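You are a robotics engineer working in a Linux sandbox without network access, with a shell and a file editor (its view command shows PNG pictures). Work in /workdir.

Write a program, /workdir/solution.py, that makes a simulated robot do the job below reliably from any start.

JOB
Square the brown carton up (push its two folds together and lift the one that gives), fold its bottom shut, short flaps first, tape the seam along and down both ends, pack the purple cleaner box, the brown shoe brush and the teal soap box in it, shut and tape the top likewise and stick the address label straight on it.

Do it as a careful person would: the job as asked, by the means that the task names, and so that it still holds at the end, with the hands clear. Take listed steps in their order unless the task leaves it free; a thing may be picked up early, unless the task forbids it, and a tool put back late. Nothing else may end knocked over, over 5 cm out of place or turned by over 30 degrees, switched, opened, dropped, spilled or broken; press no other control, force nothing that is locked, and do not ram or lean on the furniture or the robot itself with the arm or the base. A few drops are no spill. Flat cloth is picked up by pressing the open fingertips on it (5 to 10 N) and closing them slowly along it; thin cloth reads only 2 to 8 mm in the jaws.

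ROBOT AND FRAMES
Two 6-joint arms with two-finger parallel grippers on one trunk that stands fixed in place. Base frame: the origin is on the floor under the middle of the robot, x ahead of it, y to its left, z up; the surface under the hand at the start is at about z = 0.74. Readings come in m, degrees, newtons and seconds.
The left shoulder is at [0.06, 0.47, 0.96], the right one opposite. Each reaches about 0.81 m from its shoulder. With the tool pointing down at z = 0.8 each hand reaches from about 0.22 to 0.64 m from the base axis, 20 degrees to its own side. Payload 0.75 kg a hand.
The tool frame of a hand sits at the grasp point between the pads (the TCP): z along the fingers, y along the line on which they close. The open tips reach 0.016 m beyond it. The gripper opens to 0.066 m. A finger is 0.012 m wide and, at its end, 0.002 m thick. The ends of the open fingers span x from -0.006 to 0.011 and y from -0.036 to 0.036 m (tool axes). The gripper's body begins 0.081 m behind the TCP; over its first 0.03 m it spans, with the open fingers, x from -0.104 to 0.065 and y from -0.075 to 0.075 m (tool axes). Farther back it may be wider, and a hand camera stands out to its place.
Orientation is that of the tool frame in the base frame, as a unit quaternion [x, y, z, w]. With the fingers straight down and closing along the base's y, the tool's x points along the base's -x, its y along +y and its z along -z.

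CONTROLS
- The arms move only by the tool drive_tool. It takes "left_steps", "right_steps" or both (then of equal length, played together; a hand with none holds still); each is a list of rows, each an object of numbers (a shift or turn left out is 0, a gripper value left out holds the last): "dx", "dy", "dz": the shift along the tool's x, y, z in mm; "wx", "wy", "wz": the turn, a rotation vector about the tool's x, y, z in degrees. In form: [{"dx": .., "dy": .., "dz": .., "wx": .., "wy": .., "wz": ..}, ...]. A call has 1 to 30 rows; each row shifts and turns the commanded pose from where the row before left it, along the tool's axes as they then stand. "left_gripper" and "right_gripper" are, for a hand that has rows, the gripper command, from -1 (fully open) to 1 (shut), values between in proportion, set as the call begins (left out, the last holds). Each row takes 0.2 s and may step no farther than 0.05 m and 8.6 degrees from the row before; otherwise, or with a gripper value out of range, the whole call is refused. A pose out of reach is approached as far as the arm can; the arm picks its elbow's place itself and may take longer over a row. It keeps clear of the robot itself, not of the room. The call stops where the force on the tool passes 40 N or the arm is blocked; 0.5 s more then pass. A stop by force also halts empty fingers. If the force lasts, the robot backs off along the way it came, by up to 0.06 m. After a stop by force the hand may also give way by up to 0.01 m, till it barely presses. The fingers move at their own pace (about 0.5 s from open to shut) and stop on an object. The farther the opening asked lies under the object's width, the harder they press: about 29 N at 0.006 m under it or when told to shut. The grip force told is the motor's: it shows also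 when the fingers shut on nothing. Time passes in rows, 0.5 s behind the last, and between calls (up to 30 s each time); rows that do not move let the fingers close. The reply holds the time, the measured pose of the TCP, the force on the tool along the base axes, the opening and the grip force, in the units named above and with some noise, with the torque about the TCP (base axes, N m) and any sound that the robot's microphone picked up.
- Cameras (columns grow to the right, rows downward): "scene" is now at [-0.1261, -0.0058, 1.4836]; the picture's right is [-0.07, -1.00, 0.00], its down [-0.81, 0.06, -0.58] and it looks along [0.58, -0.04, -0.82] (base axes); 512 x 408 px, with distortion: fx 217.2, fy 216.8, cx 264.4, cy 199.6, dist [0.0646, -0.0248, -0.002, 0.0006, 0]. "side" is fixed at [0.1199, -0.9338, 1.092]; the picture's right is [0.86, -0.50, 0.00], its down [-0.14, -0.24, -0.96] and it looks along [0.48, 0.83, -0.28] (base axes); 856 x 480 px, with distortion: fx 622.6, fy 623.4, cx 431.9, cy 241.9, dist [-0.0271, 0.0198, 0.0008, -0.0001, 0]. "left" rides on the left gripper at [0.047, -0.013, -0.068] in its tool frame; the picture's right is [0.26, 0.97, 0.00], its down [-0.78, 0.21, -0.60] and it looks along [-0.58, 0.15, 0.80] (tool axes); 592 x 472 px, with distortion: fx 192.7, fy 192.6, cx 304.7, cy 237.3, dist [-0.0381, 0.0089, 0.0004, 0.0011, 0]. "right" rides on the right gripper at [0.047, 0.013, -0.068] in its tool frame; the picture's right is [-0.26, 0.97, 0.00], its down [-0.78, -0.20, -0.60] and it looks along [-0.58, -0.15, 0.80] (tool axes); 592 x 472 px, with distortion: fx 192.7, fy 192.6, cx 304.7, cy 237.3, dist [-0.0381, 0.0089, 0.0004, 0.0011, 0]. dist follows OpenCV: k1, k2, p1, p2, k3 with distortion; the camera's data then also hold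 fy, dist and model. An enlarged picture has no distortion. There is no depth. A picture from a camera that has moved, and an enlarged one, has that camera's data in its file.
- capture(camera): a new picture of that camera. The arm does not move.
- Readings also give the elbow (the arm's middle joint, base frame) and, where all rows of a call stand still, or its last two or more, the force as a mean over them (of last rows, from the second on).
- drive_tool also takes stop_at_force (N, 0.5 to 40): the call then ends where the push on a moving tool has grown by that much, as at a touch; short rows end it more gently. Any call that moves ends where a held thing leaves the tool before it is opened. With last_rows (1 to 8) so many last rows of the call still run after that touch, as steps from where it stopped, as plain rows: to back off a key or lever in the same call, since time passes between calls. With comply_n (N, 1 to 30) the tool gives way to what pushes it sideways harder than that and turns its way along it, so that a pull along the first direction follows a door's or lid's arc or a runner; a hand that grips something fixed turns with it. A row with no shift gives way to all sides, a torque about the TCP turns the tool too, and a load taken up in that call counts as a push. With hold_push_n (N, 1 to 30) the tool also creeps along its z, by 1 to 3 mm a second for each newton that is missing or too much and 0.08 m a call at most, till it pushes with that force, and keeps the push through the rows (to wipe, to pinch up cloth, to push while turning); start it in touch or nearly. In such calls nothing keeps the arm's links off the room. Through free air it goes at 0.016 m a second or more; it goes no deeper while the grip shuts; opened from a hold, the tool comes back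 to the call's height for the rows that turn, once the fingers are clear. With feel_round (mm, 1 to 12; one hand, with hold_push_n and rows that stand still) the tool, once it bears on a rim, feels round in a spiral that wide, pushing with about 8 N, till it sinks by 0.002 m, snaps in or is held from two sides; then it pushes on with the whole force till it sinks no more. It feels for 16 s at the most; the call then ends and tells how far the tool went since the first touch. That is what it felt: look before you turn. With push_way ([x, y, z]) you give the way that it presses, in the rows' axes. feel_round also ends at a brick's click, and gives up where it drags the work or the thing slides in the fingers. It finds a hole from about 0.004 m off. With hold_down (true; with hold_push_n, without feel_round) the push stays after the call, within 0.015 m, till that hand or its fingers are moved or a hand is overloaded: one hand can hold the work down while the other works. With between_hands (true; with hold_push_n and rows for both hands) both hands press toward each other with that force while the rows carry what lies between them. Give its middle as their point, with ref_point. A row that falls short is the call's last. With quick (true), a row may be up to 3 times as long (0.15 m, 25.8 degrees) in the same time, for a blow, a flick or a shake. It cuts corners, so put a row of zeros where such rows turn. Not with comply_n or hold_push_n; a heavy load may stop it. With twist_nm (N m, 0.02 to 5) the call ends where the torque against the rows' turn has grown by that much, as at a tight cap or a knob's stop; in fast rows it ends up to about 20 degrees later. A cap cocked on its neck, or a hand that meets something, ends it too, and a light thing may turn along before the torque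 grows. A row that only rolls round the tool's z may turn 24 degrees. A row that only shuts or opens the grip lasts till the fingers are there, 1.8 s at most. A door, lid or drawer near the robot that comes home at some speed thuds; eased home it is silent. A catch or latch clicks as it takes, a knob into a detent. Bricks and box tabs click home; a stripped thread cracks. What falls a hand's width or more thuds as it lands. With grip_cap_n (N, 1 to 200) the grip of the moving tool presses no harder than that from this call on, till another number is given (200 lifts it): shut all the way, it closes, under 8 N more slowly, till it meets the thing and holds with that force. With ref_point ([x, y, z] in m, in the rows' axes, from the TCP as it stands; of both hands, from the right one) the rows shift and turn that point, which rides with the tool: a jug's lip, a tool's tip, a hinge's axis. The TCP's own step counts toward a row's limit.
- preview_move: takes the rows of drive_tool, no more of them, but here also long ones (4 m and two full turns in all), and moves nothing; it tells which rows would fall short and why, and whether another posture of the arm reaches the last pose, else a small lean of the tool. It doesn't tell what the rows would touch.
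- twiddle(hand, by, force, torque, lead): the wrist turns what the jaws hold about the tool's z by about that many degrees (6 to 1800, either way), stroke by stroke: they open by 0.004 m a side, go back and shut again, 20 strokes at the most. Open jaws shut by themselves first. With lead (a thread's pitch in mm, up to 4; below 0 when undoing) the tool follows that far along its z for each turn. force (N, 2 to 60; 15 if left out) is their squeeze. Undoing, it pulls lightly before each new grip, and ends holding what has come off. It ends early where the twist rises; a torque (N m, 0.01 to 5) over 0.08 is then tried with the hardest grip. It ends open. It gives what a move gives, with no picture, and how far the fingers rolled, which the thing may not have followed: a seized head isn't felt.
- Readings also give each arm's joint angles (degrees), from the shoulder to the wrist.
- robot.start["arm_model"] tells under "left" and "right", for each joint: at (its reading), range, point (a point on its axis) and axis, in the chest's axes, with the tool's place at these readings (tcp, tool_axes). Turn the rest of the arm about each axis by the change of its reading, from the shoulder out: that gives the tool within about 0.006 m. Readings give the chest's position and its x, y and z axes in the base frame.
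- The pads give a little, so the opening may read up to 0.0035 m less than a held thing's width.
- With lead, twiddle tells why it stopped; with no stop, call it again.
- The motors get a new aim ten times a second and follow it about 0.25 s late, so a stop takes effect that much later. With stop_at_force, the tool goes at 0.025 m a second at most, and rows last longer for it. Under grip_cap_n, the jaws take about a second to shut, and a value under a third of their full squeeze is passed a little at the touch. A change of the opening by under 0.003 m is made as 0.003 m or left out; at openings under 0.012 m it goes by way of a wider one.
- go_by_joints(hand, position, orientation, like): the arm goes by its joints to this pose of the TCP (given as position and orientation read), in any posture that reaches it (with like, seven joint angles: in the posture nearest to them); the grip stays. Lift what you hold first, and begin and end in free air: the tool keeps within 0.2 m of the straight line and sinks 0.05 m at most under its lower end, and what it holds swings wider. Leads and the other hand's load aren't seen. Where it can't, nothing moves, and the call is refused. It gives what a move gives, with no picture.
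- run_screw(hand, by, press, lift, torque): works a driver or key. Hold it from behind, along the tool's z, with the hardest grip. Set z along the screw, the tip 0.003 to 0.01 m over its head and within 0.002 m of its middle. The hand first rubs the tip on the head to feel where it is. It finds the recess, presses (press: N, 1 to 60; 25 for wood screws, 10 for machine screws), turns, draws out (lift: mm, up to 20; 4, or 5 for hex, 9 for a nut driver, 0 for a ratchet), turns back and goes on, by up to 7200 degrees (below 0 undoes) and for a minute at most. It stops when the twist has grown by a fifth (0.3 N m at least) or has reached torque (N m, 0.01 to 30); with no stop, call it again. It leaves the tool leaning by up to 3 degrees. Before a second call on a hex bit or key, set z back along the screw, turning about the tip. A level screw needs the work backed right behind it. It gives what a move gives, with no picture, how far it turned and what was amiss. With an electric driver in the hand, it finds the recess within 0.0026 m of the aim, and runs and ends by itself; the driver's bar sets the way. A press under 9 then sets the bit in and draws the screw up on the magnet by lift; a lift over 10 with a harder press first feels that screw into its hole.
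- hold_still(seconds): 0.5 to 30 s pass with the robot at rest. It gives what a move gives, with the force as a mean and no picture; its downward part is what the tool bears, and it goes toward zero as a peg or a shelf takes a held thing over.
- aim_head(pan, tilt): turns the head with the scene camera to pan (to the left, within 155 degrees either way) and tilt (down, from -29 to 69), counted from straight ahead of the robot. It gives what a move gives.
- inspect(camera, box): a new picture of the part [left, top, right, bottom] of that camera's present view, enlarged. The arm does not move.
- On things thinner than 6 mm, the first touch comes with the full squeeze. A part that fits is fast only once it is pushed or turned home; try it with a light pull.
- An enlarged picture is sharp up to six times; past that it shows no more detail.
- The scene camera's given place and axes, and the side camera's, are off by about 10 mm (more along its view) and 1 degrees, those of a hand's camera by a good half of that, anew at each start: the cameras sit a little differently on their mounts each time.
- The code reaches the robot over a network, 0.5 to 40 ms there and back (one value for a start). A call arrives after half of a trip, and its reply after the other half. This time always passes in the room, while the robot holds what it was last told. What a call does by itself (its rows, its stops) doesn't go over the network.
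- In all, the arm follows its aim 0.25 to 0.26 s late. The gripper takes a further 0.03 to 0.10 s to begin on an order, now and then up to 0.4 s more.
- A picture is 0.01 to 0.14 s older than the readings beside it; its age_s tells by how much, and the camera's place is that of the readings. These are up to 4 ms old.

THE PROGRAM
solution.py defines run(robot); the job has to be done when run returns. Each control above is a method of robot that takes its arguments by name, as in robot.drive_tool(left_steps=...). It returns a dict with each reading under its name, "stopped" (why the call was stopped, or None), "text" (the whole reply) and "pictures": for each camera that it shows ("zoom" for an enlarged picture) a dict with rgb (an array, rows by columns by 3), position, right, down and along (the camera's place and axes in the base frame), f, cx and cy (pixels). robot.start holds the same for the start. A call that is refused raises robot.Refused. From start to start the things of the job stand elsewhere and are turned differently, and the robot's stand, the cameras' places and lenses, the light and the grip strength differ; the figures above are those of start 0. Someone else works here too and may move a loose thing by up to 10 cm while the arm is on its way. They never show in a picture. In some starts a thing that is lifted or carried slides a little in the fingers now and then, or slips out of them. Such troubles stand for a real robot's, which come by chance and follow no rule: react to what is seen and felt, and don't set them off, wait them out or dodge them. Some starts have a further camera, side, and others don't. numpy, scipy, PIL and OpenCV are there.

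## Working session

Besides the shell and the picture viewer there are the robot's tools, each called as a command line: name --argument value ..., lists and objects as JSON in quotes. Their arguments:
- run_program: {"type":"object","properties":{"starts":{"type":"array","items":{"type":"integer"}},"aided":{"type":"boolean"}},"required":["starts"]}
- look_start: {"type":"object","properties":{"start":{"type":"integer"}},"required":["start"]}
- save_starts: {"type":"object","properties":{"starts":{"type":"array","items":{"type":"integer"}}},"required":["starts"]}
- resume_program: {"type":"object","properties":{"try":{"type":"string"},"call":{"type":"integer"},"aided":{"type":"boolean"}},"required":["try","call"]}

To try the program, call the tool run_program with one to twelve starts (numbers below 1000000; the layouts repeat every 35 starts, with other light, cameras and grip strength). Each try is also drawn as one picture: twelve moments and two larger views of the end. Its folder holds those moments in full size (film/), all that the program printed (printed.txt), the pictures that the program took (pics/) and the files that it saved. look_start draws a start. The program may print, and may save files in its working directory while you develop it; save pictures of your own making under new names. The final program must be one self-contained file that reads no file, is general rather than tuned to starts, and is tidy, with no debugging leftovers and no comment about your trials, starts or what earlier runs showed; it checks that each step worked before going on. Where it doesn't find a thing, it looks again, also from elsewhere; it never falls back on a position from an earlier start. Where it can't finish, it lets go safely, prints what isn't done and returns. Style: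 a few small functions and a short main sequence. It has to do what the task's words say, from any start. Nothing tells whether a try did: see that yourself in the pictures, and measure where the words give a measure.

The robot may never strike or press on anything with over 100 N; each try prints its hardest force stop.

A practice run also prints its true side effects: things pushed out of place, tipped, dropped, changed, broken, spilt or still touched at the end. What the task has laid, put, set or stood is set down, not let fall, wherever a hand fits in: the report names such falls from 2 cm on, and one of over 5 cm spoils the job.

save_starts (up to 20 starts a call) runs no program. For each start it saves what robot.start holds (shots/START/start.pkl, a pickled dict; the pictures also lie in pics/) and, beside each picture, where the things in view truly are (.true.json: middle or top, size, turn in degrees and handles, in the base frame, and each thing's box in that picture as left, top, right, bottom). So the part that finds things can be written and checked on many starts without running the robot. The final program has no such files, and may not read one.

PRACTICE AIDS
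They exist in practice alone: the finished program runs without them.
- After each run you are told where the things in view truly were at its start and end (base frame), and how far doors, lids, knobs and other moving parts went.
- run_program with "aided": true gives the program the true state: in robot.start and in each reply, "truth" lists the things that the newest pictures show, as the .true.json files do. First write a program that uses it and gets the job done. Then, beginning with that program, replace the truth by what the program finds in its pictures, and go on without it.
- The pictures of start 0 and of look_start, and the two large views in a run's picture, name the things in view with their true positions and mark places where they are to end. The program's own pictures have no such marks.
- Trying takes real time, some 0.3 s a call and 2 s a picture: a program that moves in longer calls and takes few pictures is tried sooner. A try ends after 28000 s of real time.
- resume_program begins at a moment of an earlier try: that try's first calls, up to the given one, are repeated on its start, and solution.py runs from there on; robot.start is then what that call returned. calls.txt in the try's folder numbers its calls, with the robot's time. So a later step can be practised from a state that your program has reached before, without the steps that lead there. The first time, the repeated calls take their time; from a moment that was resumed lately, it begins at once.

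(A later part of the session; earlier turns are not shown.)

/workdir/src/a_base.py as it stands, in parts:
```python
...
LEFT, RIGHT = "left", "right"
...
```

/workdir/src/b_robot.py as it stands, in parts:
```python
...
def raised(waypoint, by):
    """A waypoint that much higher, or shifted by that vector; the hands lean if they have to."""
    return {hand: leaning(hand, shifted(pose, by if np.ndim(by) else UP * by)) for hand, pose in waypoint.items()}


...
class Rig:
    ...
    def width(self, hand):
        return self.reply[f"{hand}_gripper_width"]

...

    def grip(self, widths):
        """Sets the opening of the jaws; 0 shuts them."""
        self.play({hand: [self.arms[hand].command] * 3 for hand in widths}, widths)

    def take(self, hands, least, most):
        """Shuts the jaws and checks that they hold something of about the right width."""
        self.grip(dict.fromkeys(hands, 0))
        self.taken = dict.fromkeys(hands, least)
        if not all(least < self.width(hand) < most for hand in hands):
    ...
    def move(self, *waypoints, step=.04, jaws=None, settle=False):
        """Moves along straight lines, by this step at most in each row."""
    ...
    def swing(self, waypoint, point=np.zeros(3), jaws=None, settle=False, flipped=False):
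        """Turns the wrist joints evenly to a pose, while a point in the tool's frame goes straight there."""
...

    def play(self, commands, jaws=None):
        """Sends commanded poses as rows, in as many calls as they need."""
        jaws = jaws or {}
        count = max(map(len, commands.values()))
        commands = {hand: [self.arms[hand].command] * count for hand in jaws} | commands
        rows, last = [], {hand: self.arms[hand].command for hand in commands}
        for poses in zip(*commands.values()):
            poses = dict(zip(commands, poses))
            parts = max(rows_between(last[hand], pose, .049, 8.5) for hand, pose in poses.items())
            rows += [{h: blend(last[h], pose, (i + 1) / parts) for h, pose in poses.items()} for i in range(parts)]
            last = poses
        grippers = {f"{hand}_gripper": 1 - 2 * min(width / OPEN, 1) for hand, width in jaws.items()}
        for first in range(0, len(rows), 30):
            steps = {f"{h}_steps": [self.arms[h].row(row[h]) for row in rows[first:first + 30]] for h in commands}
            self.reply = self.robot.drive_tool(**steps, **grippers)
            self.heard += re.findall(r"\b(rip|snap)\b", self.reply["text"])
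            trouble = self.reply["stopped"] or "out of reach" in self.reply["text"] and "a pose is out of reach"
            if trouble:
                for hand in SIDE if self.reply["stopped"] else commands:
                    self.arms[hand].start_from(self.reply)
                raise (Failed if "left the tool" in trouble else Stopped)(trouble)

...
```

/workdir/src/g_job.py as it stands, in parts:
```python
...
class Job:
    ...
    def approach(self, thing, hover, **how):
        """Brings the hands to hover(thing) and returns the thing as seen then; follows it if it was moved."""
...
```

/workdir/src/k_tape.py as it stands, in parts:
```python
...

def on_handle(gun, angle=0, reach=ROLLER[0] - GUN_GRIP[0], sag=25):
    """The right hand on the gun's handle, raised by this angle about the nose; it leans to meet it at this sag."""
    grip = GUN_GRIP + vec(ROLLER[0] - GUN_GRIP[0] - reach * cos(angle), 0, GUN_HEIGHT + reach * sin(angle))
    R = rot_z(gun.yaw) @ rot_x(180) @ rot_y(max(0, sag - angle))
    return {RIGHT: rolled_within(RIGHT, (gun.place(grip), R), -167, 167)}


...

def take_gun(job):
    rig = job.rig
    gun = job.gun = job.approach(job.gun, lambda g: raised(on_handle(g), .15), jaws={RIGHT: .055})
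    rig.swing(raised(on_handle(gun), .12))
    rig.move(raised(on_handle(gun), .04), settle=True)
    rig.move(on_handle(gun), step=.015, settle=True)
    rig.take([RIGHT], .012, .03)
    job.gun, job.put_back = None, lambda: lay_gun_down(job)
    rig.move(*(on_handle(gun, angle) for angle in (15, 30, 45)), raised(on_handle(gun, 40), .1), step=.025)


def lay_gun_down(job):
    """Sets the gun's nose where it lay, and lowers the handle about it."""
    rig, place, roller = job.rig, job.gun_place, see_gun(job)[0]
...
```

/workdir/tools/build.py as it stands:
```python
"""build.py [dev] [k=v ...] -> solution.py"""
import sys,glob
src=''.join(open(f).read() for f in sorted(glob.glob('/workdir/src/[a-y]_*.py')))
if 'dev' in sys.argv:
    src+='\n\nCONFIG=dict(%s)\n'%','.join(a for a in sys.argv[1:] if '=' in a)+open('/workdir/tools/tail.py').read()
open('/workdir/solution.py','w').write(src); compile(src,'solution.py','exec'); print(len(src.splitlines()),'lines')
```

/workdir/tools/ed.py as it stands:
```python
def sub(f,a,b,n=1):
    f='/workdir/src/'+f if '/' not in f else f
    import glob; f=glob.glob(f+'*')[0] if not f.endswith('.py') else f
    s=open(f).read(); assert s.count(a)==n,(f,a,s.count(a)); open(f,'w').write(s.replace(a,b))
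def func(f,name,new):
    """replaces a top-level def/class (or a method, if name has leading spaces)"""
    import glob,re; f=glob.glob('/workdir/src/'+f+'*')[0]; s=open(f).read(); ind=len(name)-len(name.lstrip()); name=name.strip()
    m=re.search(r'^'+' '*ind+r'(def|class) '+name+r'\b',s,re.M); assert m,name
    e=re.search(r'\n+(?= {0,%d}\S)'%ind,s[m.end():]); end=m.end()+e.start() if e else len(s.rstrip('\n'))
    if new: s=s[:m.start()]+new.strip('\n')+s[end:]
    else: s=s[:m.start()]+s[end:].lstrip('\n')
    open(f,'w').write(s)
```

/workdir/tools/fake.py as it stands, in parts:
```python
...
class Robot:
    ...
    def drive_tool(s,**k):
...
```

```bash
cd /workdir/tools; python - <<'E'
from ed import *
import re
old=open('/workdir/src_bak_100/k_tape.py').read()
def take(name):
    a=old.index('def '+name+'('); b=old.index('\n\n\n',a); return old[a:b]+'\n'
func('k_','on_handle',take('on_handle')); func('k_','lay_gun_down',take('lay_gun_down'))
func('k_','take_gun','''def take_gun(job):
    """Takes the handle lightly at first, so that the gun swivels in the jaws till its nose is well ahead of them."""
    rig = job.rig
    gun = job.gun = job.approach(job.gun, lambda g: raised(on_handle(g), .15), jaws={RIGHT: .055})
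    rig.swing(raised(on_handle(gun), .12))
    rig.move(raised(on_handle(gun), .04), settle=True)
    rig.move(on_handle(gun), step=.015, settle=True)
    rig.take([RIGHT], .012, .03, force=12)
    job.gun, job.put_back = None, lambda: lay_gun_down(job)
    rig.move(*(on_handle(gun, angle) for angle in (15, 30, 42)), step=.025)
    rig.take([RIGHT], .012, .03)
    rig.move(raised(on_handle(gun, 40), .1), step=.025)
''')
sub('b_','''    def grip(self, widths):
        """Sets the opening of the jaws; 0 shuts them."""
        self.play({hand: [self.arms[hand].command] * 3 for hand in widths}, widths)

    def take(self, hands, least, most):
        """Shuts the jaws and checks that they hold something of about the right width."""
        self.grip(dict.fromkeys(hands, 0))
''','''    def grip(self, widths, **how):
        """Sets the opening of the jaws; 0 shuts them."""
        self.play({hand: [self.arms[hand].command] * 3 for hand in widths}, widths, **how)

    def take(self, hands, least, most, force=200):
        """Shuts the jaws and checks that they hold something of about the right width."""
        self.grip(dict.fromkeys(hands, 0), grip_cap_n=force)
''')
sub('b_','def play(self, commands, jaws=None):','def play(self, commands, jaws=None, **how):')
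sub('b_','drive_tool(**steps, **grippers)','drive_tool(**steps, **grippers, **how)')
E
python lint.py; python build.py dev press=1 to=6 tries=2; sed -n '143,147p' tail.py | cut -c1-140; grep -n "Rig\.\(play\|grip\|take\)" tail.py
```

```text
unused ['run']
undefined []
2222 lines
    if number is not None:
        checkpoint(job,number,step.__name__)
        if number==1: log('fix',job.eyes.fix*vec(1e3,1e3,1e3,1,1,1),*[x.offset for x in job.rig.arms.values()],job.eyes.mount[RIGHT][0],'edg
        if number>CONFIG.get('to',99): raise GaveUp
    return _attempt(job,step,*a)
```

run_program --starts '[2046,2049,2059,2052,2040,2060,33]' --aided true

```text
start 2046: the program ran to its end; ended at 466 s after 344 calls; force stops 0; side effects: none; picture: runs/101_start2046/film.png
truly, at the start (base frame, m): brown carton middle [0.438, -0.195, 0.742], turned -90.0 degrees; purple cleaner box middle [0.305, 0.001, 0.761], turned 100.0 degrees; brown carton inside top [0.398, -0.195, 0.818], turned -90.0 degrees; brown shoe brush middle [0.417, 0.127, 0.756], turned 122.0 degrees; teal soap box middle [0.398, 0.007, 0.754], turned 82.0 degrees; address label middle [0.536, 0.03, 0.815], turned -90.0 degrees; brown carton back bottom flap middle [0.354, -0.345, 0.751], turned to 0.0 degrees (shut 90.0, open 0.0); brown carton back wall middle [0.438, -0.345, 0.751], turned to 178.0 degrees (shut 90.0, open 0.0); brown carton front bottom flap middle [0.354, -0.195, 0.742], turned to 0.0 degrees (shut 90.0, open 0.0); brown carton left bottom flap middle [0.358, -0.16, 0.748], turned to 0.0 degrees (shut 90.0, open 0.0); brown carton left wall middle [0.438, -0.16, 0.748], turned to 2.0 degrees (shut 90.0, open 0.0); brown carton back top flap middle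 [0.522, -0.345, 0.751], turned to 0.0 degrees (shut 90.0, open 0.0); label feeder middle [0.574, 0.03, 0.777], turned -90.0 degrees; brown carton front top flap middle [0.522, -0.195, 0.742], turned to 0.0 degrees (shut 90.0, open 0.0); brown carton left top flap middle [0.518, -0.16, 0.748], turned to 0.0 degrees (shut 90.0, open 0.0); folded teal t-shirt middle [0.428, 0.363, 0.771], turned -89.0 degrees
truly, at the end (base frame, m): brown carton middle [0.349, -0.152, 0.861], turned -12.0 degrees; purple cleaner box middle [0.403, 0.54, 0.761], turned 180.0 degrees; brown carton inside top [0.365, -0.077, 0.901], turned -12.0 degrees; brown shoe brush middle [0.56, 0.543, 0.756], turned -179.0 degrees; teal soap box middle [0.277, 0.6, 0.762], turned 90.0 degrees; address label middle [0.536, 0.03, 0.815], turned -90.0 degrees; brown carton back bottom flap middle [0.379, -0.041, 0.907], turned to 90.5 degrees (shut 90.0, open 0.0); brown carton back wall middle [0.387, -0.003, 0.861], turned to 92.1 degrees (shut 90.0, open 0.0); brown carton right bottom flap middle [0.44, -0.092, 0.899], turned to 95.8 degrees (shut 90.0, open 0.0); brown carton left bottom flap middle [0.295, -0.063, 0.899], turned to 95.7 degrees (shut 90.0, open 0.0); brown carton front bottom flap middle [0.357, -0.115, 0.907], turned to 89.9 degrees (shut 90.0, open 0.0); brown carton right wall middle [0.477, -0.102, 0.861], turned to 87.9 degrees (shut 90.0, open 0.0); brown carton left wall middle [0.258, -0.054, 0.861], turned to 87.9 degrees (shut 90.0, open 0.0); brown carton back top flap middle [0.386, -0.005, 0.778], turned to 1.9 degrees (shut 90.0, open 0.0); brown carton left top flap middle [0.258, -0.054, 0.782], turned to -0.0 degrees (shut 90.0, open 0.0); label feeder middle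 [0.574, 0.03, 0.777], turned -90.0 degrees
truly, parts that move: brown carton back bottom flap turns from 90 (shut) to 0 (open) degrees: 0 at the start, -1.5 to 90.5 on the way, 90.5 at the end; brown carton back wall turns from 90 (shut) to 0 (open) degrees: 178 at the start, 45 to 178 on the way, 92.1 at the end; brown carton front bottom flap turns from 90 (shut) to 0 (open) degrees: 0 at the start, -1.4 to 90.5 on the way, 89.9 at the end; brown carton left bottom flap turns from 90 (shut) to 0 (open) degrees: 0 at the start, -6.9 to 158.8 on the way, 95.7 at the end; brown carton left wall turns from 90 (shut) to 0 (open) degrees: 2 at the start, 2 to 135 on the way, 87.9 at the end; brown carton back top flap turns from 90 (shut) to 0 (open) degrees: 0 at the start, -0.7 to 5 on the way, 1.9 at the end; brown carton front top flap turns from 90 (shut) to 0 (open) degrees: 0 at the start, -0.8 to 1.9 on the way, -0.7 at the end; brown carton left top flap turns from 90 (shut) to 0 (open) degrees: 0 at the start, 0 to 0 on the way, -0 at the end
park: the jaws did not close on the thing
Not done: turn it over; open the top; pack the cleaner box; pack the shoe brush; pack the

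start 2049: the program ran to its end; ended at 615 s after 430 calls; force stops 0; side effects: none; picture: runs/101_start2049/film.png
truly, at the start (base frame, m): purple cleaner box middle [0.38, 0.034, 0.761], turned 180.0 degrees; brown carton inside top [0.398, -0.195, 0.818], turned -90.0 degrees; brown shoe brush middle [0.417, -0.042, 0.756], turned 171.0 degrees; teal soap box middle [0.437, 0.128, 0.754], turned -14.0 degrees; address label middle [0.536, 0.03, 0.815], turned -90.0 degrees; brown carton back wall middle [0.438, -0.345, 0.751], turned to 178.0 degrees (shut 90.0, open 0.0); brown carton back bottom flap middle [0.354, -0.345, 0.751], turned to 0.0 degrees (shut 90.0, open 0.0); brown carton right wall middle [0.438, -0.38, 0.744], turned to 2.0 degrees (shut 90.0, open 0.0); brown carton right bottom flap middle [0.358, -0.38, 0.744], turned to -0.0 degrees (shut 90.0, open 0.0); brown carton back top flap middle [0.522, -0.345, 0.751], turned to 0.0 degrees (shut 90.0, open 0.0); brown carton right top flap middle [0.518, -0.38, 0.744], turned to -0.0 degrees (shut 90.0, open 0.0); brown carton front bottom flap middle [0.354, -0.195, 0.742], turned to 0.0 degrees (shut 90.0, open 0.0); brown carton left wall middle [0.438, -0.16, 0.748], turned to 2.0 degrees (shut 90.0, open 0.0); brown carton left bottom flap middle [0.358, -0.16, 0.748], turned to 0.0 degrees (shut 90.0, open 0.0); brown carton front top flap middle [0.522, -0.195, 0.742], turned to 0.0 degrees (shut 90.0, open 0.0); brown carton left top flap middle [0.518, -0.16, 0.748], turned to 0.0 degrees (shut 90.0, open 0.0)
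truly, at the end (base frame, m): brown carton middle [0.36, -0.145, 0.861], turned -11.0 degrees; purple cleaner box middle [0.416, 0.537, 0.761], turned -180.0 degrees; brown carton inside top [0.375, -0.07, 0.901], turned -11.0 degrees; brown shoe brush middle [0.575, 0.549, 0.756], turned -178.0 degrees; teal soap box middle [0.294, 0.603, 0.754], turned -91.0 degrees; address label middle [0.536, 0.03, 0.815], turned -90.0 degrees; brown carton back bottom flap middle [0.386, -0.032, 0.907], turned to 90.7 degrees (shut 90.0, open 0.0); brown carton back wall middle [0.393, 0.005, 0.861], turned to 91.1 degrees (shut 90.0, open 0.0); brown carton left bottom flap middle [0.304, -0.056, 0.9], turned to 95.5 degrees (shut 90.0, open 0.0); brown carton right bottom flap middle [0.449, -0.084, 0.898], turned to 97.8 degrees (shut 90.0, open 0.0); brown carton front bottom flap middle [0.368, -0.108, 0.907], turned to 89.9 degrees (shut 90.0, open 0.0); brown carton left wall middle [0.267, -0.048, 0.861], turned to 88.9 degrees (shut 90.0, open 0.0); brown carton right wall middle [0.486, -0.092, 0.861], turned to 88.9 degrees (shut 90.0, open 0.0); brown carton back top flap middle [0.393, 0.004, 0.778], turned to 1.5 degrees (shut 90.0, open 0.0); brown carton left top flap middle [0.267, -0.048, 0.782], turned to -0.0 degrees (shut 90.0, open 0.0); brown carton right top flap middle [0.486, -0.092, 0.782], turned to 0.0 degrees (shut 90.0, open 0.0)
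truly, parts that move: brown carton back wall turns from 90 (shut) to 0 (open) degrees: 178 at the start, 45 to 178 on the way, 91.1 at the end; brown carton back bottom flap turns from 90 (shut) to 0 (open) degrees: 0 at the start, -1.5 to 90.7 on the way, 90.7 at the end; brown carton right wall turns from 90 (shut) to 0 (open) degrees: 2 at the start, 2 to 135 on the way, 88.9 at the end; brown carton right bottom flap turns from 90 (shut) to 0 (open) degrees: -0 at the start, -9.2 to 158.6 on the way, 97.8 at the end; brown carton back top flap turns from 90 (shut) to 0 (open) degrees: 0 at the start, -0.7 to 8 on the way, 1.5 at the end; brown carton right top flap turns from 90 (shut) to 0 (open) degrees: -0 at the start, -0 to -0 on the way, 0 at the end; brown carton front bottom flap turns from 90 (shut) to 0 (open) degrees: 0 at the start, -1.5 to 90.6 on the way, 89.9 at the end; brown carton left wall turns from 90 (shut) to 0 (open) degrees: 2 at the start, 2 to 135 on the way, 88.9 at the end
seal_bottom: tape is missing on the far end
Not done: turn it over; open the top; pack the cleaner box; pack the shoe brush; pack the

start 2059: the program ran to its end; ended at 792 s after 652 calls; force stops 0; side effects: none; picture: runs/101_start2059/film.png
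truly, at the start (base frame, m): purple cleaner box middle [0.362, -0.054, 0.761], turned -115.0 degrees; brown carton inside top [0.474, -0.161, 0.818], turned -94.0 degrees; brown shoe brush middle [0.6, 0.13, 0.756], turned 1.0 degrees; teal soap box middle [0.448, 0.076, 0.754], turned -83.0 degrees; address label middle [0.567, 0.031, 0.815], turned -89.0 degrees; brown carton back bottom flap middle [0.419, -0.307, 0.751], turned to 0.0 degrees (shut 90.0, open 0.0); brown carton back wall middle [0.502, -0.313, 0.751], turned to 178.0 degrees (shut 90.0, open 0.0); brown carton right bottom flap middle [0.42, -0.342, 0.744], turned to -0.0 degrees (shut 90.0, open 0.0); brown carton right wall middle [0.5, -0.348, 0.744], turned to 2.0 degrees (shut 90.0, open 0.0); brown carton front bottom flap middle [0.429, -0.158, 0.742], turned to 0.0 degrees (shut 90.0, open 0.0); brown carton back top flap middle [0.586, -0.319, 0.751], turned to 0.0 degrees (shut 90.0, open 0.0); brown carton left bottom flap middle [0.436, -0.123, 0.748], turned to 0.0 degrees (shut 90.0, open 0.0); brown carton left wall middle [0.516, -0.129, 0.748], turned to 2.0 degrees (shut 90.0, open 0.0); red tape gun middle [0.484, -0.498, 0.769], turned 14.0 degrees; brown carton front top flap middle [0.597, -0.17, 0.742], turned to 0.0 degrees (shut 90.0, open 0.0); label feeder middle [0.605, 0.032, 0.777], turned -89.0 degrees
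truly, at the end (base frame, m): brown carton middle [0.388, -0.163, 0.861], turned -10.0 degrees; purple cleaner box middle [0.335, 0.545, 0.761], turned -90.0 degrees; brown carton inside top [0.402, -0.087, 0.901], turned -10.0 degrees; brown shoe brush middle [0.561, 0.541, 0.756], turned 0.0 degrees; teal soap box middle [0.434, 0.537, 0.754], turned -88.0 degrees; address label middle [0.567, 0.031, 0.815], turned -89.0 degrees; brown carton back bottom flap middle [0.415, -0.05, 0.907], turned to 90.5 degrees (shut 90.0, open 0.0); brown carton back wall middle [0.422, -0.013, 0.861], turned to 92.3 degrees (shut 90.0, open 0.0); brown carton left bottom flap middle [0.332, -0.076, 0.899], turned to 95.9 degrees (shut 90.0, open 0.0); brown carton right bottom flap middle [0.478, -0.1, 0.899], turned to 95.8 degrees (shut 90.0, open 0.0); brown carton front bottom flap middle [0.395, -0.125, 0.908], turned to 89.3 degrees (shut 90.0, open 0.0); brown carton left wall middle [0.295, -0.067, 0.861], turned to 87.7 degrees (shut 90.0, open 0.0); brown carton right wall middle [0.515, -0.108, 0.861], turned to 87.7 degrees (shut 90.0, open 0.0); brown carton back top flap middle [0.422, -0.014, 0.778], turned to 1.4 degrees (shut 90.0, open 0.0); brown carton left top flap middle [0.295, -0.067, 0.782], turned to -0.0 degrees (shut 90.0, open 0.0); label feeder middle [0.605, 0.032, 0.777], turned -89.0 degrees
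truly, parts that move: brown carton back bottom flap turns from 90 (shut) to 0 (open) degrees: 0 at the start, -1.5 to 90.5 on the way, 90.5 at the end; brown carton back wall turns from 90 (shut) to 0 (open) degrees: 178 at the start, 45 to 178 on the way, 92.3 at the end; brown carton right bottom flap turns from 90 (shut) to 0 (open) degrees: -0 at the start, -8.4 to 158.8 on the way, 95.8 at the end; brown carton right wall turns from 90 (shut) to 0 (open) degrees: 2 at the start, 2 to 135 on the way, 87.7 at the end; brown carton front bottom flap turns from 90 (shut) to 0 (open) degrees: 0 at the start, -1.5 to 90.5 on the way, 89.3 at the end; brown carton back top flap turns from 90 (shut) to 0 (open) degrees: 0 at the start, -0.6 to 7.6 on the way, 1.4 at the end; brown carton left bottom flap turns from 90 (shut) to 0 (open) degrees: 0 at the start, -8.5 to 159.1 on the way, 95.9 at the end; brown carton left wall turns from 90 (shut) to 0 (open) degrees: 2 at the start, 2 to 135 on the way, 87.7 at the end
park: the jaws did not close on the thing
seal_bottom: tape is missing on the far end and the near end
Not done: turn it over; open the top; pack the cleaner box; pack the shoe brush; pack the

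start 2052: the program ran to its end; ended at 343 s after 218 calls; force stops 2, the hardest at 40 N; side effects: none; picture: runs/101_start2052/film.png
truly, at the start (base frame, m): brown carton middle [0.418, -0.253, 0.742], turned -94.0 degrees; purple cleaner box middle [0.32, -0.041, 0.761], turned -96.0 degrees; brown carton inside top [0.379, -0.251, 0.818], turned -94.0 degrees; brown shoe brush middle [0.452, -0.056, 0.756], turned -54.0 degrees; teal soap box middle [0.448, 0.081, 0.754], turned 78.0 degrees; address label middle [0.545, 0.013, 0.815], turned -89.0 degrees; brown carton left bottom flap middle [0.341, -0.213, 0.748], turned to 0.0 degrees (shut 90.0, open 0.0); brown carton left wall middle [0.421, -0.218, 0.748], turned to 2.0 degrees (shut 90.0, open 0.0); brown carton front bottom flap middle [0.335, -0.248, 0.742], turned to 0.0 degrees (shut 90.0, open 0.0); label feeder middle [0.583, 0.014, 0.777], turned -89.0 degrees; brown carton back bottom flap middle [0.325, -0.397, 0.751], turned to 0.0 degrees (shut 90.0, open 0.0); brown carton back wall middle [0.408, -0.403, 0.751], turned to 178.0 degrees (shut 90.0, open 0.0); brown carton left top flap middle [0.5, -0.224, 0.748], turned to 0.0 degrees (shut 90.0, open 0.0); brown carton front top flap middle [0.502, -0.259, 0.742], turned to 0.0 degrees (shut 90.0, open 0.0); brown carton back top flap middle [0.492, -0.409, 0.751], turned to 0.0 degrees (shut 90.0, open 0.0); folded teal t-shirt middle [0.428, 0.313, 0.771], turned -89.0 degrees
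truly, at the end (base frame, m): brown carton middle [0.324, -0.129, 0.861], turned -23.0 degrees; purple cleaner box middle [0.412, 0.491, 0.761], turned 1.0 degrees; brown carton inside top [0.355, -0.059, 0.901], turned -23.0 degrees; brown shoe brush middle [0.551, 0.522, 0.756], turned -90.0 degrees; teal soap box middle [0.29, 0.537, 0.754], turned 89.0 degrees; address label middle [0.545, 0.013, 0.815], turned -89.0 degrees; brown carton front bottom flap middle [0.336, -0.101, 0.93], turned to 53.3 degrees (shut 90.0, open 0.0); folded teal t-shirt middle [0.428, 0.313, 0.771], turned -89.0 degrees; folded teal t-shirt middle [0.431, 0.317, 0.75], turned -91.0 degrees; brown carton back bottom flap middle [0.375, -0.018, 0.93], turned to 53.6 degrees (shut 90.0, open 0.0); brown carton back wall middle [0.388, 0.011, 0.861], turned to 91.0 degrees (shut 90.0, open 0.0); brown carton left bottom flap middle [0.288, -0.031, 0.899], turned to 95.9 degrees (shut 90.0, open 0.0); brown carton right bottom flap middle [0.424, -0.088, 0.899], turned to 96.0 degrees (shut 90.0, open 0.0); brown carton left wall middle [0.253, -0.015, 0.861], turned to 89.0 degrees (shut 90.0, open 0.0); brown carton front top flap middle [0.324, -0.13, 0.778], turned to -0.7 degrees (shut 90.0, open 0.0); brown carton back top flap middle [0.387, 0.01, 0.778], turned to 1.2 degrees (shut 90.0, open 0.0)
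truly, parts that move: brown carton left bottom flap turns from 90 (shut) to 0 (open) degrees: 0 at the start, -10.8 to 158.8 on the way, 95.9 at the end; brown carton left wall turns from 90 (shut) to 0 (open) degrees: 2 at the start, 2 to 135 on the way, 89 at the end; brown carton front bottom flap turns from 90 (shut) to 0 (open) degrees: 0 at the start, -0.8 to 90.7 on the way, 53.3 at the end; brown carton back bottom flap turns from 90 (shut) to 0 (open) degrees: 0 at the start, -1.4 to 90.8 on the way, 53.6 at the end; brown carton back wall turns from 90 (shut) to 0 (open) degrees: 178 at the start, 45 to 178 on the way, 91 at the end; brown carton left top flap turns from 90 (shut) to 0 (open) degrees: 0 at the start, 0 to 0 on the way, -0 at the end; brown carton front top flap turns from 90 (shut) to 0 (open) degrees: 0 at the start, -5.1 to 2.9 on the way, -0.7 at the end; brown carton back top flap turns from 90 (shut) to 0 (open) degrees: 0 at the start, -1.4 to 13.9 on the way, 1.2 at the end
seal_bottom: the jaws did not close on the thing
seal_bottom: the jaws did not close on the thing
Not done: shut and tape the bottom; turn it over; open the top; pack the cleaner box; pack

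start 2040: the program ran to its end; ended at 471 s after 343 calls; force stops 0; side effects: none; picture: runs/101_start2040/film.png
truly, at the start (base frame, m): brown carton middle [0.438, -0.145, 0.742], turned -90.0 degrees; purple cleaner box middle [0.315, 0.173, 0.761], turned -95.0 degrees; brown carton inside top [0.398, -0.145, 0.818], turned -90.0 degrees; brown shoe brush middle [0.436, 0.168, 0.756], turned 1.0 degrees; teal soap box middle [0.453, 0.07, 0.754], turned -95.0 degrees; address label middle [0.536, 0.08, 0.815], turned -90.0 degrees; brown carton left bottom flap middle [0.358, -0.11, 0.748], turned to 0.0 degrees (shut 90.0, open 0.0); brown carton front bottom flap middle [0.354, -0.145, 0.742], turned to 0.0 degrees (shut 90.0, open 0.0); brown carton left wall middle [0.438, -0.11, 0.748], turned to 2.0 degrees (shut 90.0, open 0.0); brown carton back bottom flap middle [0.354, -0.295, 0.751], turned to 0.0 degrees (shut 90.0, open 0.0); label feeder middle [0.574, 0.08, 0.777], turned -90.0 degrees; brown carton back wall middle [0.438, -0.295, 0.751], turned to 178.0 degrees (shut 90.0, open 0.0); brown carton left top flap middle [0.518, -0.11, 0.748], turned to 0.0 degrees (shut 90.0, open 0.0); brown carton front top flap middle [0.522, -0.145, 0.742], turned to 0.0 degrees (shut 90.0, open 0.0); folded teal t-shirt middle [0.428, 0.413, 0.771], turned -89.0 degrees; brown carton back top flap middle [0.522, -0.295, 0.751], turned to 0.0 degrees (shut 90.0, open 0.0)
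truly, at the end (base frame, m): brown carton middle [0.353, -0.124, 0.861], turned -11.0 degrees; purple cleaner box middle [0.532, 0.266, 0.761], turned 0.0 degrees; brown carton inside top [0.367, -0.049, 0.901], turned -11.0 degrees; brown shoe brush middle [0.394, 0.589, 0.756], turned 0.0 degrees; teal soap box middle [0.512, 0.608, 0.754], turned -90.0 degrees; address label middle [0.536, 0.08, 0.815], turned -90.0 degrees; brown carton back bottom flap middle [0.38, -0.012, 0.907], turned to 90.5 degrees (shut 90.0, open 0.0); brown carton back wall middle [0.387, 0.026, 0.861], turned to 92.1 degrees (shut 90.0, open 0.0); brown carton right bottom flap middle [0.443, -0.062, 0.899], turned to 95.9 degrees (shut 90.0, open 0.0); brown carton left bottom flap middle [0.297, -0.036, 0.899], turned to 95.7 degrees (shut 90.0, open 0.0); brown carton front bottom flap middle [0.36, -0.087, 0.907], turned to 90.0 degrees (shut 90.0, open 0.0); brown carton right wall middle [0.48, -0.071, 0.861], turned to 87.9 degrees (shut 90.0, open 0.0); brown carton left wall middle [0.26, -0.028, 0.861], turned to 87.9 degrees (shut 90.0, open 0.0); brown carton back top flap middle [0.387, 0.024, 0.778], turned to 1.8 degrees (shut 90.0, open 0.0); brown carton left top flap middle [0.26, -0.028, 0.782], turned to -0.0 degrees (shut 90.0, open 0.0); label feeder middle [0.574, 0.08, 0.777], turned -90.0 degrees
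truly, parts that move: brown carton left bottom flap turns from 90 (shut) to 0 (open) degrees: 0 at the start, -6.6 to 158.8 on the way, 95.7 at the end; brown carton front bottom flap turns from 90 (shut) to 0 (open) degrees: 0 at the start, -1.5 to 90.5 on the way, 90 at the end; brown carton left wall turns from 90 (shut) to 0 (open) degrees: 2 at the start, 2 to 135 on the way, 87.9 at the end; brown carton back bottom flap turns from 90 (shut) to 0 (open) degrees: 0 at the start, -1.5 to 90.5 on the way, 90.5 at the end; brown carton back wall turns from 90 (shut) to 0 (open) degrees: 178 at the start, 45 to 178 on the way, 92.1 at the end; brown carton left top flap turns from 90 (shut) to 0 (open) degrees: 0 at the start, 0 to 0 on the way, -0 at the end; brown carton front top flap turns from 90 (shut) to 0 (open) degrees: 0 at the start, -0.6 to 1.6 on the way, -0.1 at the end; brown carton back top flap turns from 90 (shut) to 0 (open) degrees: 0 at the start, -1.1 to 3.6 on the way, 1.8 at the end
Not done: turn it over; open the top; pack the cleaner box; pack the shoe brush; pack the

start 2060: the program ran to its end; ended at 485 s after 363 calls; force stops 0; side effects: none; picture: runs/101_start2060/film.png
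truly, at the start (base frame, m): brown carton middle [0.438, -0.195, 0.742], turned -90.0 degrees; purple cleaner box middle [0.308, 0.035, 0.761], turned -88.0 degrees; brown carton inside top [0.398, -0.195, 0.818], turned -90.0 degrees; brown shoe brush middle [0.381, 0.03, 0.756], turned -93.0 degrees; teal soap box middle [0.453, 0.02, 0.754], turned -95.0 degrees; address label middle [0.536, 0.03, 0.815], turned -90.0 degrees; brown carton front bottom flap middle [0.354, -0.195, 0.742], turned to 0.0 degrees (shut 90.0, open 0.0); brown carton left bottom flap middle [0.358, -0.16, 0.748], turned to 0.0 degrees (shut 90.0, open 0.0); brown carton left wall middle [0.438, -0.16, 0.748], turned to 2.0 degrees (shut 90.0, open 0.0); brown carton back bottom flap middle [0.354, -0.345, 0.751], turned to 0.0 degrees (shut 90.0, open 0.0); brown carton back wall middle [0.438, -0.345, 0.751], turned to 178.0 degrees (shut 90.0, open 0.0); label feeder middle [0.574, 0.03, 0.777], turned -90.0 degrees; brown carton left top flap middle [0.518, -0.16, 0.748], turned to 0.0 degrees (shut 90.0, open 0.0); brown carton front top flap middle [0.522, -0.195, 0.742], turned to 0.0 degrees (shut 90.0, open 0.0); brown carton right bottom flap middle [0.358, -0.38, 0.744], turned to -0.0 degrees (shut 90.0, open 0.0); brown carton right wall middle [0.438, -0.38, 0.744], turned to 2.0 degrees (shut 90.0, open 0.0)
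truly, at the end (base frame, m): brown carton middle [0.347, -0.166, 0.861], turned -17.0 degrees; purple cleaner box middle [0.419, 0.536, 0.761], turned 1.0 degrees; brown carton inside top [0.37, -0.093, 0.901], turned -17.0 degrees; brown shoe brush middle [0.276, 0.519, 0.756], turned -88.0 degrees; teal soap box middle [0.557, 0.548, 0.754], turned -89.0 degrees; address label middle [0.536, 0.03, 0.815], turned -90.0 degrees; brown carton back bottom flap middle [0.383, -0.057, 0.906], turned to 91.0 degrees (shut 90.0, open 0.0); brown carton back wall middle [0.394, -0.02, 0.861], turned to 90.7 degrees (shut 90.0, open 0.0); brown carton left bottom flap middle [0.3, -0.072, 0.897], turned to 99.7 degrees (shut 90.0, open 0.0); brown carton right bottom flap middle [0.442, -0.115, 0.894], turned to 103.4 degrees (shut 90.0, open 0.0); brown carton front bottom flap middle [0.359, -0.13, 0.907], turned to 90.3 degrees (shut 90.0, open 0.0); brown carton right wall middle [0.478, -0.126, 0.861], turned to 89.3 degrees (shut 90.0, open 0.0); brown carton left wall middle [0.264, -0.06, 0.861], turned to 89.3 degrees (shut 90.0, open 0.0); brown carton back top flap middle [0.394, -0.021, 0.778], turned to 1.5 degrees (shut 90.0, open 0.0); brown carton left top flap middle [0.264, -0.06, 0.782], turned to -0.0 degrees (shut 90.0, open 0.0); label feeder middle [0.574, 0.03, 0.777], turned -90.0 degrees
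truly, parts that move: brown carton front bottom flap turns from 90 (shut) to 0 (open) degrees: 0 at the start, -1 to 90.8 on the way, 90.3 at the end; brown carton left bottom flap turns from 90 (shut) to 0 (open) degrees: 0 at the start, -10.7 to 159.5 on the way, 99.7 at the end; brown carton left wall turns from 90 (shut) to 0 (open) degrees: 2 at the start, 2 to 135 on the way, 89.3 at the end; brown carton back bottom flap turns from 90 (shut) to 0 (open) degrees: 0 at the start, -1 to 91.1 on the way, 91 at the end; brown carton back wall turns from 90 (shut) to 0 (open) degrees: 178 at the start, 45 to 178 on the way, 90.7 at the end; brown carton left top flap turns from 90 (shut) to 0 (open) degrees: 0 at the start, 0 to 0 on the way, -0 at the end; brown carton front top flap turns from 90 (shut) to 0 (open) degrees: 0 at the start, -1 to 3.9 on the way, -1 at the end; brown carton right bottom flap turns from 90 (shut) to 0 (open) degrees: -0 at the start, -6.8 to 158.9 on the way, 103.4 at the end
Not done: turn it over; open the top; pack the cleaner box; pack the shoe brush; pack the

start 33: the program ran to its end; ended at 487 s after 369 calls; force stops 0; side effects: none; picture: runs/101_start33/film.png
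truly, at the start (base frame, m): brown carton middle [0.447, -0.13, 0.742], turned -105.0 degrees; purple cleaner box middle [0.278, 0.151, 0.761], turned 89.0 degrees; brown carton inside top [0.409, -0.119, 0.818], turned -105.0 degrees; brown shoe brush middle [0.383, 0.138, 0.756], turned -79.0 degrees; teal soap box middle [0.453, 0.07, 0.754], turned -95.0 degrees; address label middle [0.536, 0.08, 0.815], turned -90.0 degrees; label feeder middle [0.574, 0.08, 0.777], turned -90.0 degrees; folded teal t-shirt middle [0.428, 0.413, 0.771], turned -89.0 degrees; brown carton front bottom flap middle [0.366, -0.108, 0.742], turned to 0.0 degrees (shut 90.0, open 0.0); brown carton left bottom flap middle [0.379, -0.075, 0.748], turned to 0.0 degrees (shut 90.0, open 0.0); brown carton back bottom flap middle [0.328, -0.253, 0.751], turned to 0.0 degrees (shut 90.0, open 0.0); folded teal t-shirt middle [0.431, 0.417, 0.75], turned -91.0 degrees; brown carton left wall middle [0.456, -0.096, 0.748], turned to 2.0 degrees (shut 90.0, open 0.0); brown carton back wall middle [0.409, -0.274, 0.751], turned to 178.0 degrees (shut 90.0, open 0.0); brown carton right bottom flap middle [0.323, -0.288, 0.744], turned to -0.0 degrees (shut 90.0, open 0.0); brown carton left top flap middle [0.534, -0.116, 0.748], turned to 0.0 degrees (shut 90.0, open 0.0)
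truly, at the end (base frame, m): brown carton middle [0.347, -0.11, 0.861], turned -14.0 degrees; purple cleaner box middle [0.408, 0.591, 0.761], turned -180.0 degrees; brown carton inside top [0.364, -0.035, 0.901], turned -14.0 degrees; brown shoe brush middle [0.43, 0.265, 0.756], turned 2.0 degrees; teal soap box middle [0.566, 0.59, 0.754], turned -90.0 degrees; address label middle [0.536, 0.08, 0.815], turned -90.0 degrees; brown carton back bottom flap middle [0.374, 0.002, 0.907], turned to 90.7 degrees (shut 90.0, open 0.0); brown carton back wall middle [0.383, 0.039, 0.861], turned to 90.1 degrees (shut 90.0, open 0.0); brown carton right bottom flap middle [0.436, -0.053, 0.899], turned to 96.1 degrees (shut 90.0, open 0.0); brown carton left bottom flap middle [0.293, -0.018, 0.899], turned to 95.9 degrees (shut 90.0, open 0.0); brown carton front bottom flap middle [0.355, -0.073, 0.907], turned to 90.0 degrees (shut 90.0, open 0.0); brown carton right wall middle [0.473, -0.061, 0.861], turned to 89.9 degrees (shut 90.0, open 0.0); brown carton left wall middle [0.256, -0.009, 0.861], turned to 89.9 degrees (shut 90.0, open 0.0); brown carton back top flap middle [0.382, 0.038, 0.778], turned to 1.6 degrees (shut 90.0, open 0.0); brown carton left top flap middle [0.256, -0.009, 0.782], turned to -0.0 degrees (shut 90.0, open 0.0); label feeder middle [0.574, 0.08, 0.777], turned -90.0 degrees
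truly, parts that move: brown carton front bottom flap turns from 90 (shut) to 0 (open) degrees: 0 at the start, -2 to 90.7 on the way, 90 at the end; brown carton left bottom flap turns from 90 (shut) to 0 (open) degrees: 0 at the start, -9.7 to 158.9 on the way, 95.9 at the end; brown carton back bottom flap turns from 90 (shut) to 0 (open) degrees: 0 at the start, -0.6 to 90.7 on the way, 90.7 at the end; brown carton left wall turns from 90 (shut) to 0 (open) degrees: 2 at the start, 2 to 135 on the way, 89.9 at the end; brown carton back wall turns from 90 (shut) to 0 (open) degrees: 178 at the start, 45 to 178 on the way, 90.1 at the end; brown carton right bottom flap turns from 90 (shut) to 0 (open) degrees: -0 at the start, -9 to 158.8 on the way, 96.1 at the end; brown carton left top flap turns from 90 (shut) to 0 (open) degrees: 0 at the start, 0 to 0 on the way, -0 at the end; brown carton front top flap turns from 90 (shut) to 0 (open) degrees: 0 at the start, -0.6 to 1.8 on the way, -0.3 at the end
Not done: turn it over; open the top; pack the cleaner box; pack the shoe brush; pack the
```

```bash
cd /workdir; cp -r src src_bak_101; for d in runs/101_*; do echo "-- $d"; grep "^D near\|^!!\|bare.*\(near\|far\|seam\)" $d/log.txt | cut -c1-150 | sed 's/ *bare pic[a-z0-9]*//; s/TRUE//g' | grep -v "Not done: turn it\|far ###\|seam #################"; grep "^D far" $d/log.txt | awk '{printf "%s %s %s%s; ",$3,$4,$8,$NF}'; echo; done
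```

```text
-- runs/101_start2040
D near h-31 sag43 a0 e8 w22 d9 [-126, 13, -27] y1 l84 R > [-126, 13, -27] y1 l84 R
D near h-44 sag42 a0 e8 w22 1st [-126, 12, -35] y1 l85  d17 [-125, 12, -37] y-2 l84  > [-124, 20, -50] y-2 l84 R
D near h-16 sag41 a0 e8 w22 d9 [-126, 11, -13] y-2 l84 R > [-123, 11, 1] y-2 l85 R
 near ###
h-31 sag46 d28R; h-44 sag46 d28R; h-16 sag46 d28R; 
-- runs/101_start2046
!! park: the jaws did not close on the thing
D near h-31 sag36 a0 e3 w22 1st [-127, 10, -33] y3 l84  d13 [-127, 8, -32] y2 l84 R > [-126, 8, -32] y2 l84 R
D near h-44 sag35 a0 e3 w22 1st [-127, 19, -41] y2 l85  d21 [-125, 16, -42] y-2 l85  > [-124, 21, -56] y-2 l83 R
D near h-16 sag35 a0 e3 w22 1st [-125, 7, -14] y-3 l84  d17 [-126, 7, -17] y-3 l83 R > [-126, 7, -15] y-2 l81 R
 near ###
h-31 sag43 d28R; h-44 sag45 d28R; h-16 sag46 d28R; 
-- runs/101_start2049
D near h-31 sag34 a0 e3 w22 d9 [-126, 13, -28] y2 l84 R > [-126, 13, -28] y2 l84 R
D near h-44 sag32 a0 e3 w22 1st [-127, 19, -42] y2 l84  d17 [-125, 18, -42] y-1 l84  > [-124, 23, -51] y-2 l84 R
D near h-16 sag29 a0 e3 w22 1st [-125, 16, -12] y-0 l85  d21 [-125, 14, -13] y-1 l84  > [-127, 12, -15] y-1 l81 
D near h-16 sag27 a-5 e3 w22 1st [-126, 10, -12] y4 l84  d21 [-126, 9, -13] y1 l84  > [-126, 6, -20] y-1 l84 
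 far ##.
 near ###
!! seal_bottom: tape is missing on the far end
 near ###
h-31 sag38 d28R; h-44 sag40 d0R; h-16 sag40 d28RR; h-31 sag46 d28R; h-44 sag45 d28R; h-16 sag41 d28R; 
-- runs/101_start2052
!! seal_bottom: the jaws did not close on the thing
!! seal_bottom: the jaws did not close on the thing
!! Not done: shut and tape the bottom; turn it over; open the top; pack the cleaner box; pack

-- runs/101_start2059
!! park: the jaws did not close on the thing
D near h-31 sag36 a0 e8 w22 d9 [-127, -6, -21] y-3 l83 R > [-126, -5, -21] y-3 l83 R
D near h-44 sag32 a0 e8 w22 d9 [-125, 6, -22] y-0 l87 R > [-125, 9, -34] y-2 l86 R
D near h-16 sag28 a0 e8 w22 1st [-120, 15, 5] y2 l86  d17 [-110, 23, 10] y4 l85  > [-106, 16, 13] y3 l86 
D near h-16 sag31 a-5 e8 w22 1st [-121, -1, 8] y2 l87  d21 [-111, 0, 12] y2 l87  > [-109, 0, 12] y2 l88 
D near h-16 sag31 a5 e8 w22 1st [-116, 14, 10] y3 l86  d21 [-101, 13, 11] y2 l87  > [-101, 13, 11] y2 l87 
 far ##.
 near ##.
!! seal_bottom: tape is missing on the far end and the near end
D near h-31 sag40 a0 e8 w19 d9 [-126, 3, -14] y-2 l85 R > [-126, 3, -14] y-2 l85 R
D near h-44 sag37 a0 e8 w19 1st [-153, 4, -27] y-1 l85  d17 [-145, 3, -27] y-1 l85  > [-143, 11, -40] y-1 l85 
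D near h-44 sag77 a-5 e8 w19 1st [-151, -58, -15] y-37 l53  d21 [-140, -59, -17] y-37 l53  > [-138, -58, -10] y-37 l53 
D near h-44 sag40 a5 e8 w19 1st [-147, -21, -26] y-0 l85  d21 [-134, -22, -26] y-0 l85  > [-134, -22, -26] y-0 l85 
D near h-16 sag38 a0 e8 w19 1st [-166, -5, -2] y2 l84  d21 [-154, -7, -5] y1 l84  > [-153, -7, 7] y1 l84 
D near h-16 sag38 a-5 e8 w19 1st [-149, -7, 2] y1 l85  d21 [-137, -3, 3] y2 l85  > [-137, -4, -3] y1 l86 
D near h-16 sag39 a5 e8 w19 1st [-149, 2, 1] y0 l85  d21 [-137, 2, -2] y0 l85  > [-137, 2, 0] y0 l85 
 near ##.
h-31 sag42 d47R; h-44 sag42 d28R; h-16 sag42 d28R; h-31 sag42 d55>; h-31 sag33 d38R; h-44 sag32 d47R; h-16 sag33 d55>; h-16 sag33 d55>; h-16 sag33 d55>; 
-- runs/101_start2060
D near h-31 sag52 a0 e5 w23 d9 [-126, -8, -31] y-1 l82 R > [-126, -8, -33] y-1 l81 R
D near h-44 sag48 a0 e5 w24 1st [-126, 6, -33] y0 l84  d17 [-126, 2, -40] y-1 l82  > [-126, 9, -54] y-1 l81 R
D near h-16 sag43 a0 e5 w24 d9 [-126, -2, -10] y-1 l84 R > [-118, -7, 6] y-3 l85 R
 near ###
h-31 sag44 d28R; h-44 sag45 d38>; h-44 sag47 d28R; h-16 sag49 d28R; 
-- runs/101_start33
D near h-31 sag35 a0 e-7 w20 d9 [-127, 15, -29] y4 l85 R > [-126, 13, -29] y3 l86 R
D near h-44 sag36 a0 e-7 w20 1st [-127, 19, -43] y3 l85  d17 [-126, 17, -42] y2 l86  > [-126, 18, -50] y1 l85 R
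D near h-16 sag36 a0 e-7 w19 d9 [-126, 7, -8] y2 l88 R > [-120, 4, 5] y1 l89 R
 near ###
h-31 sag44 d38R; h-44 sag44 d47>; h-44 sag43 d55>; h-44 sag36 d28R; h-16 sag33 d28R; 
```

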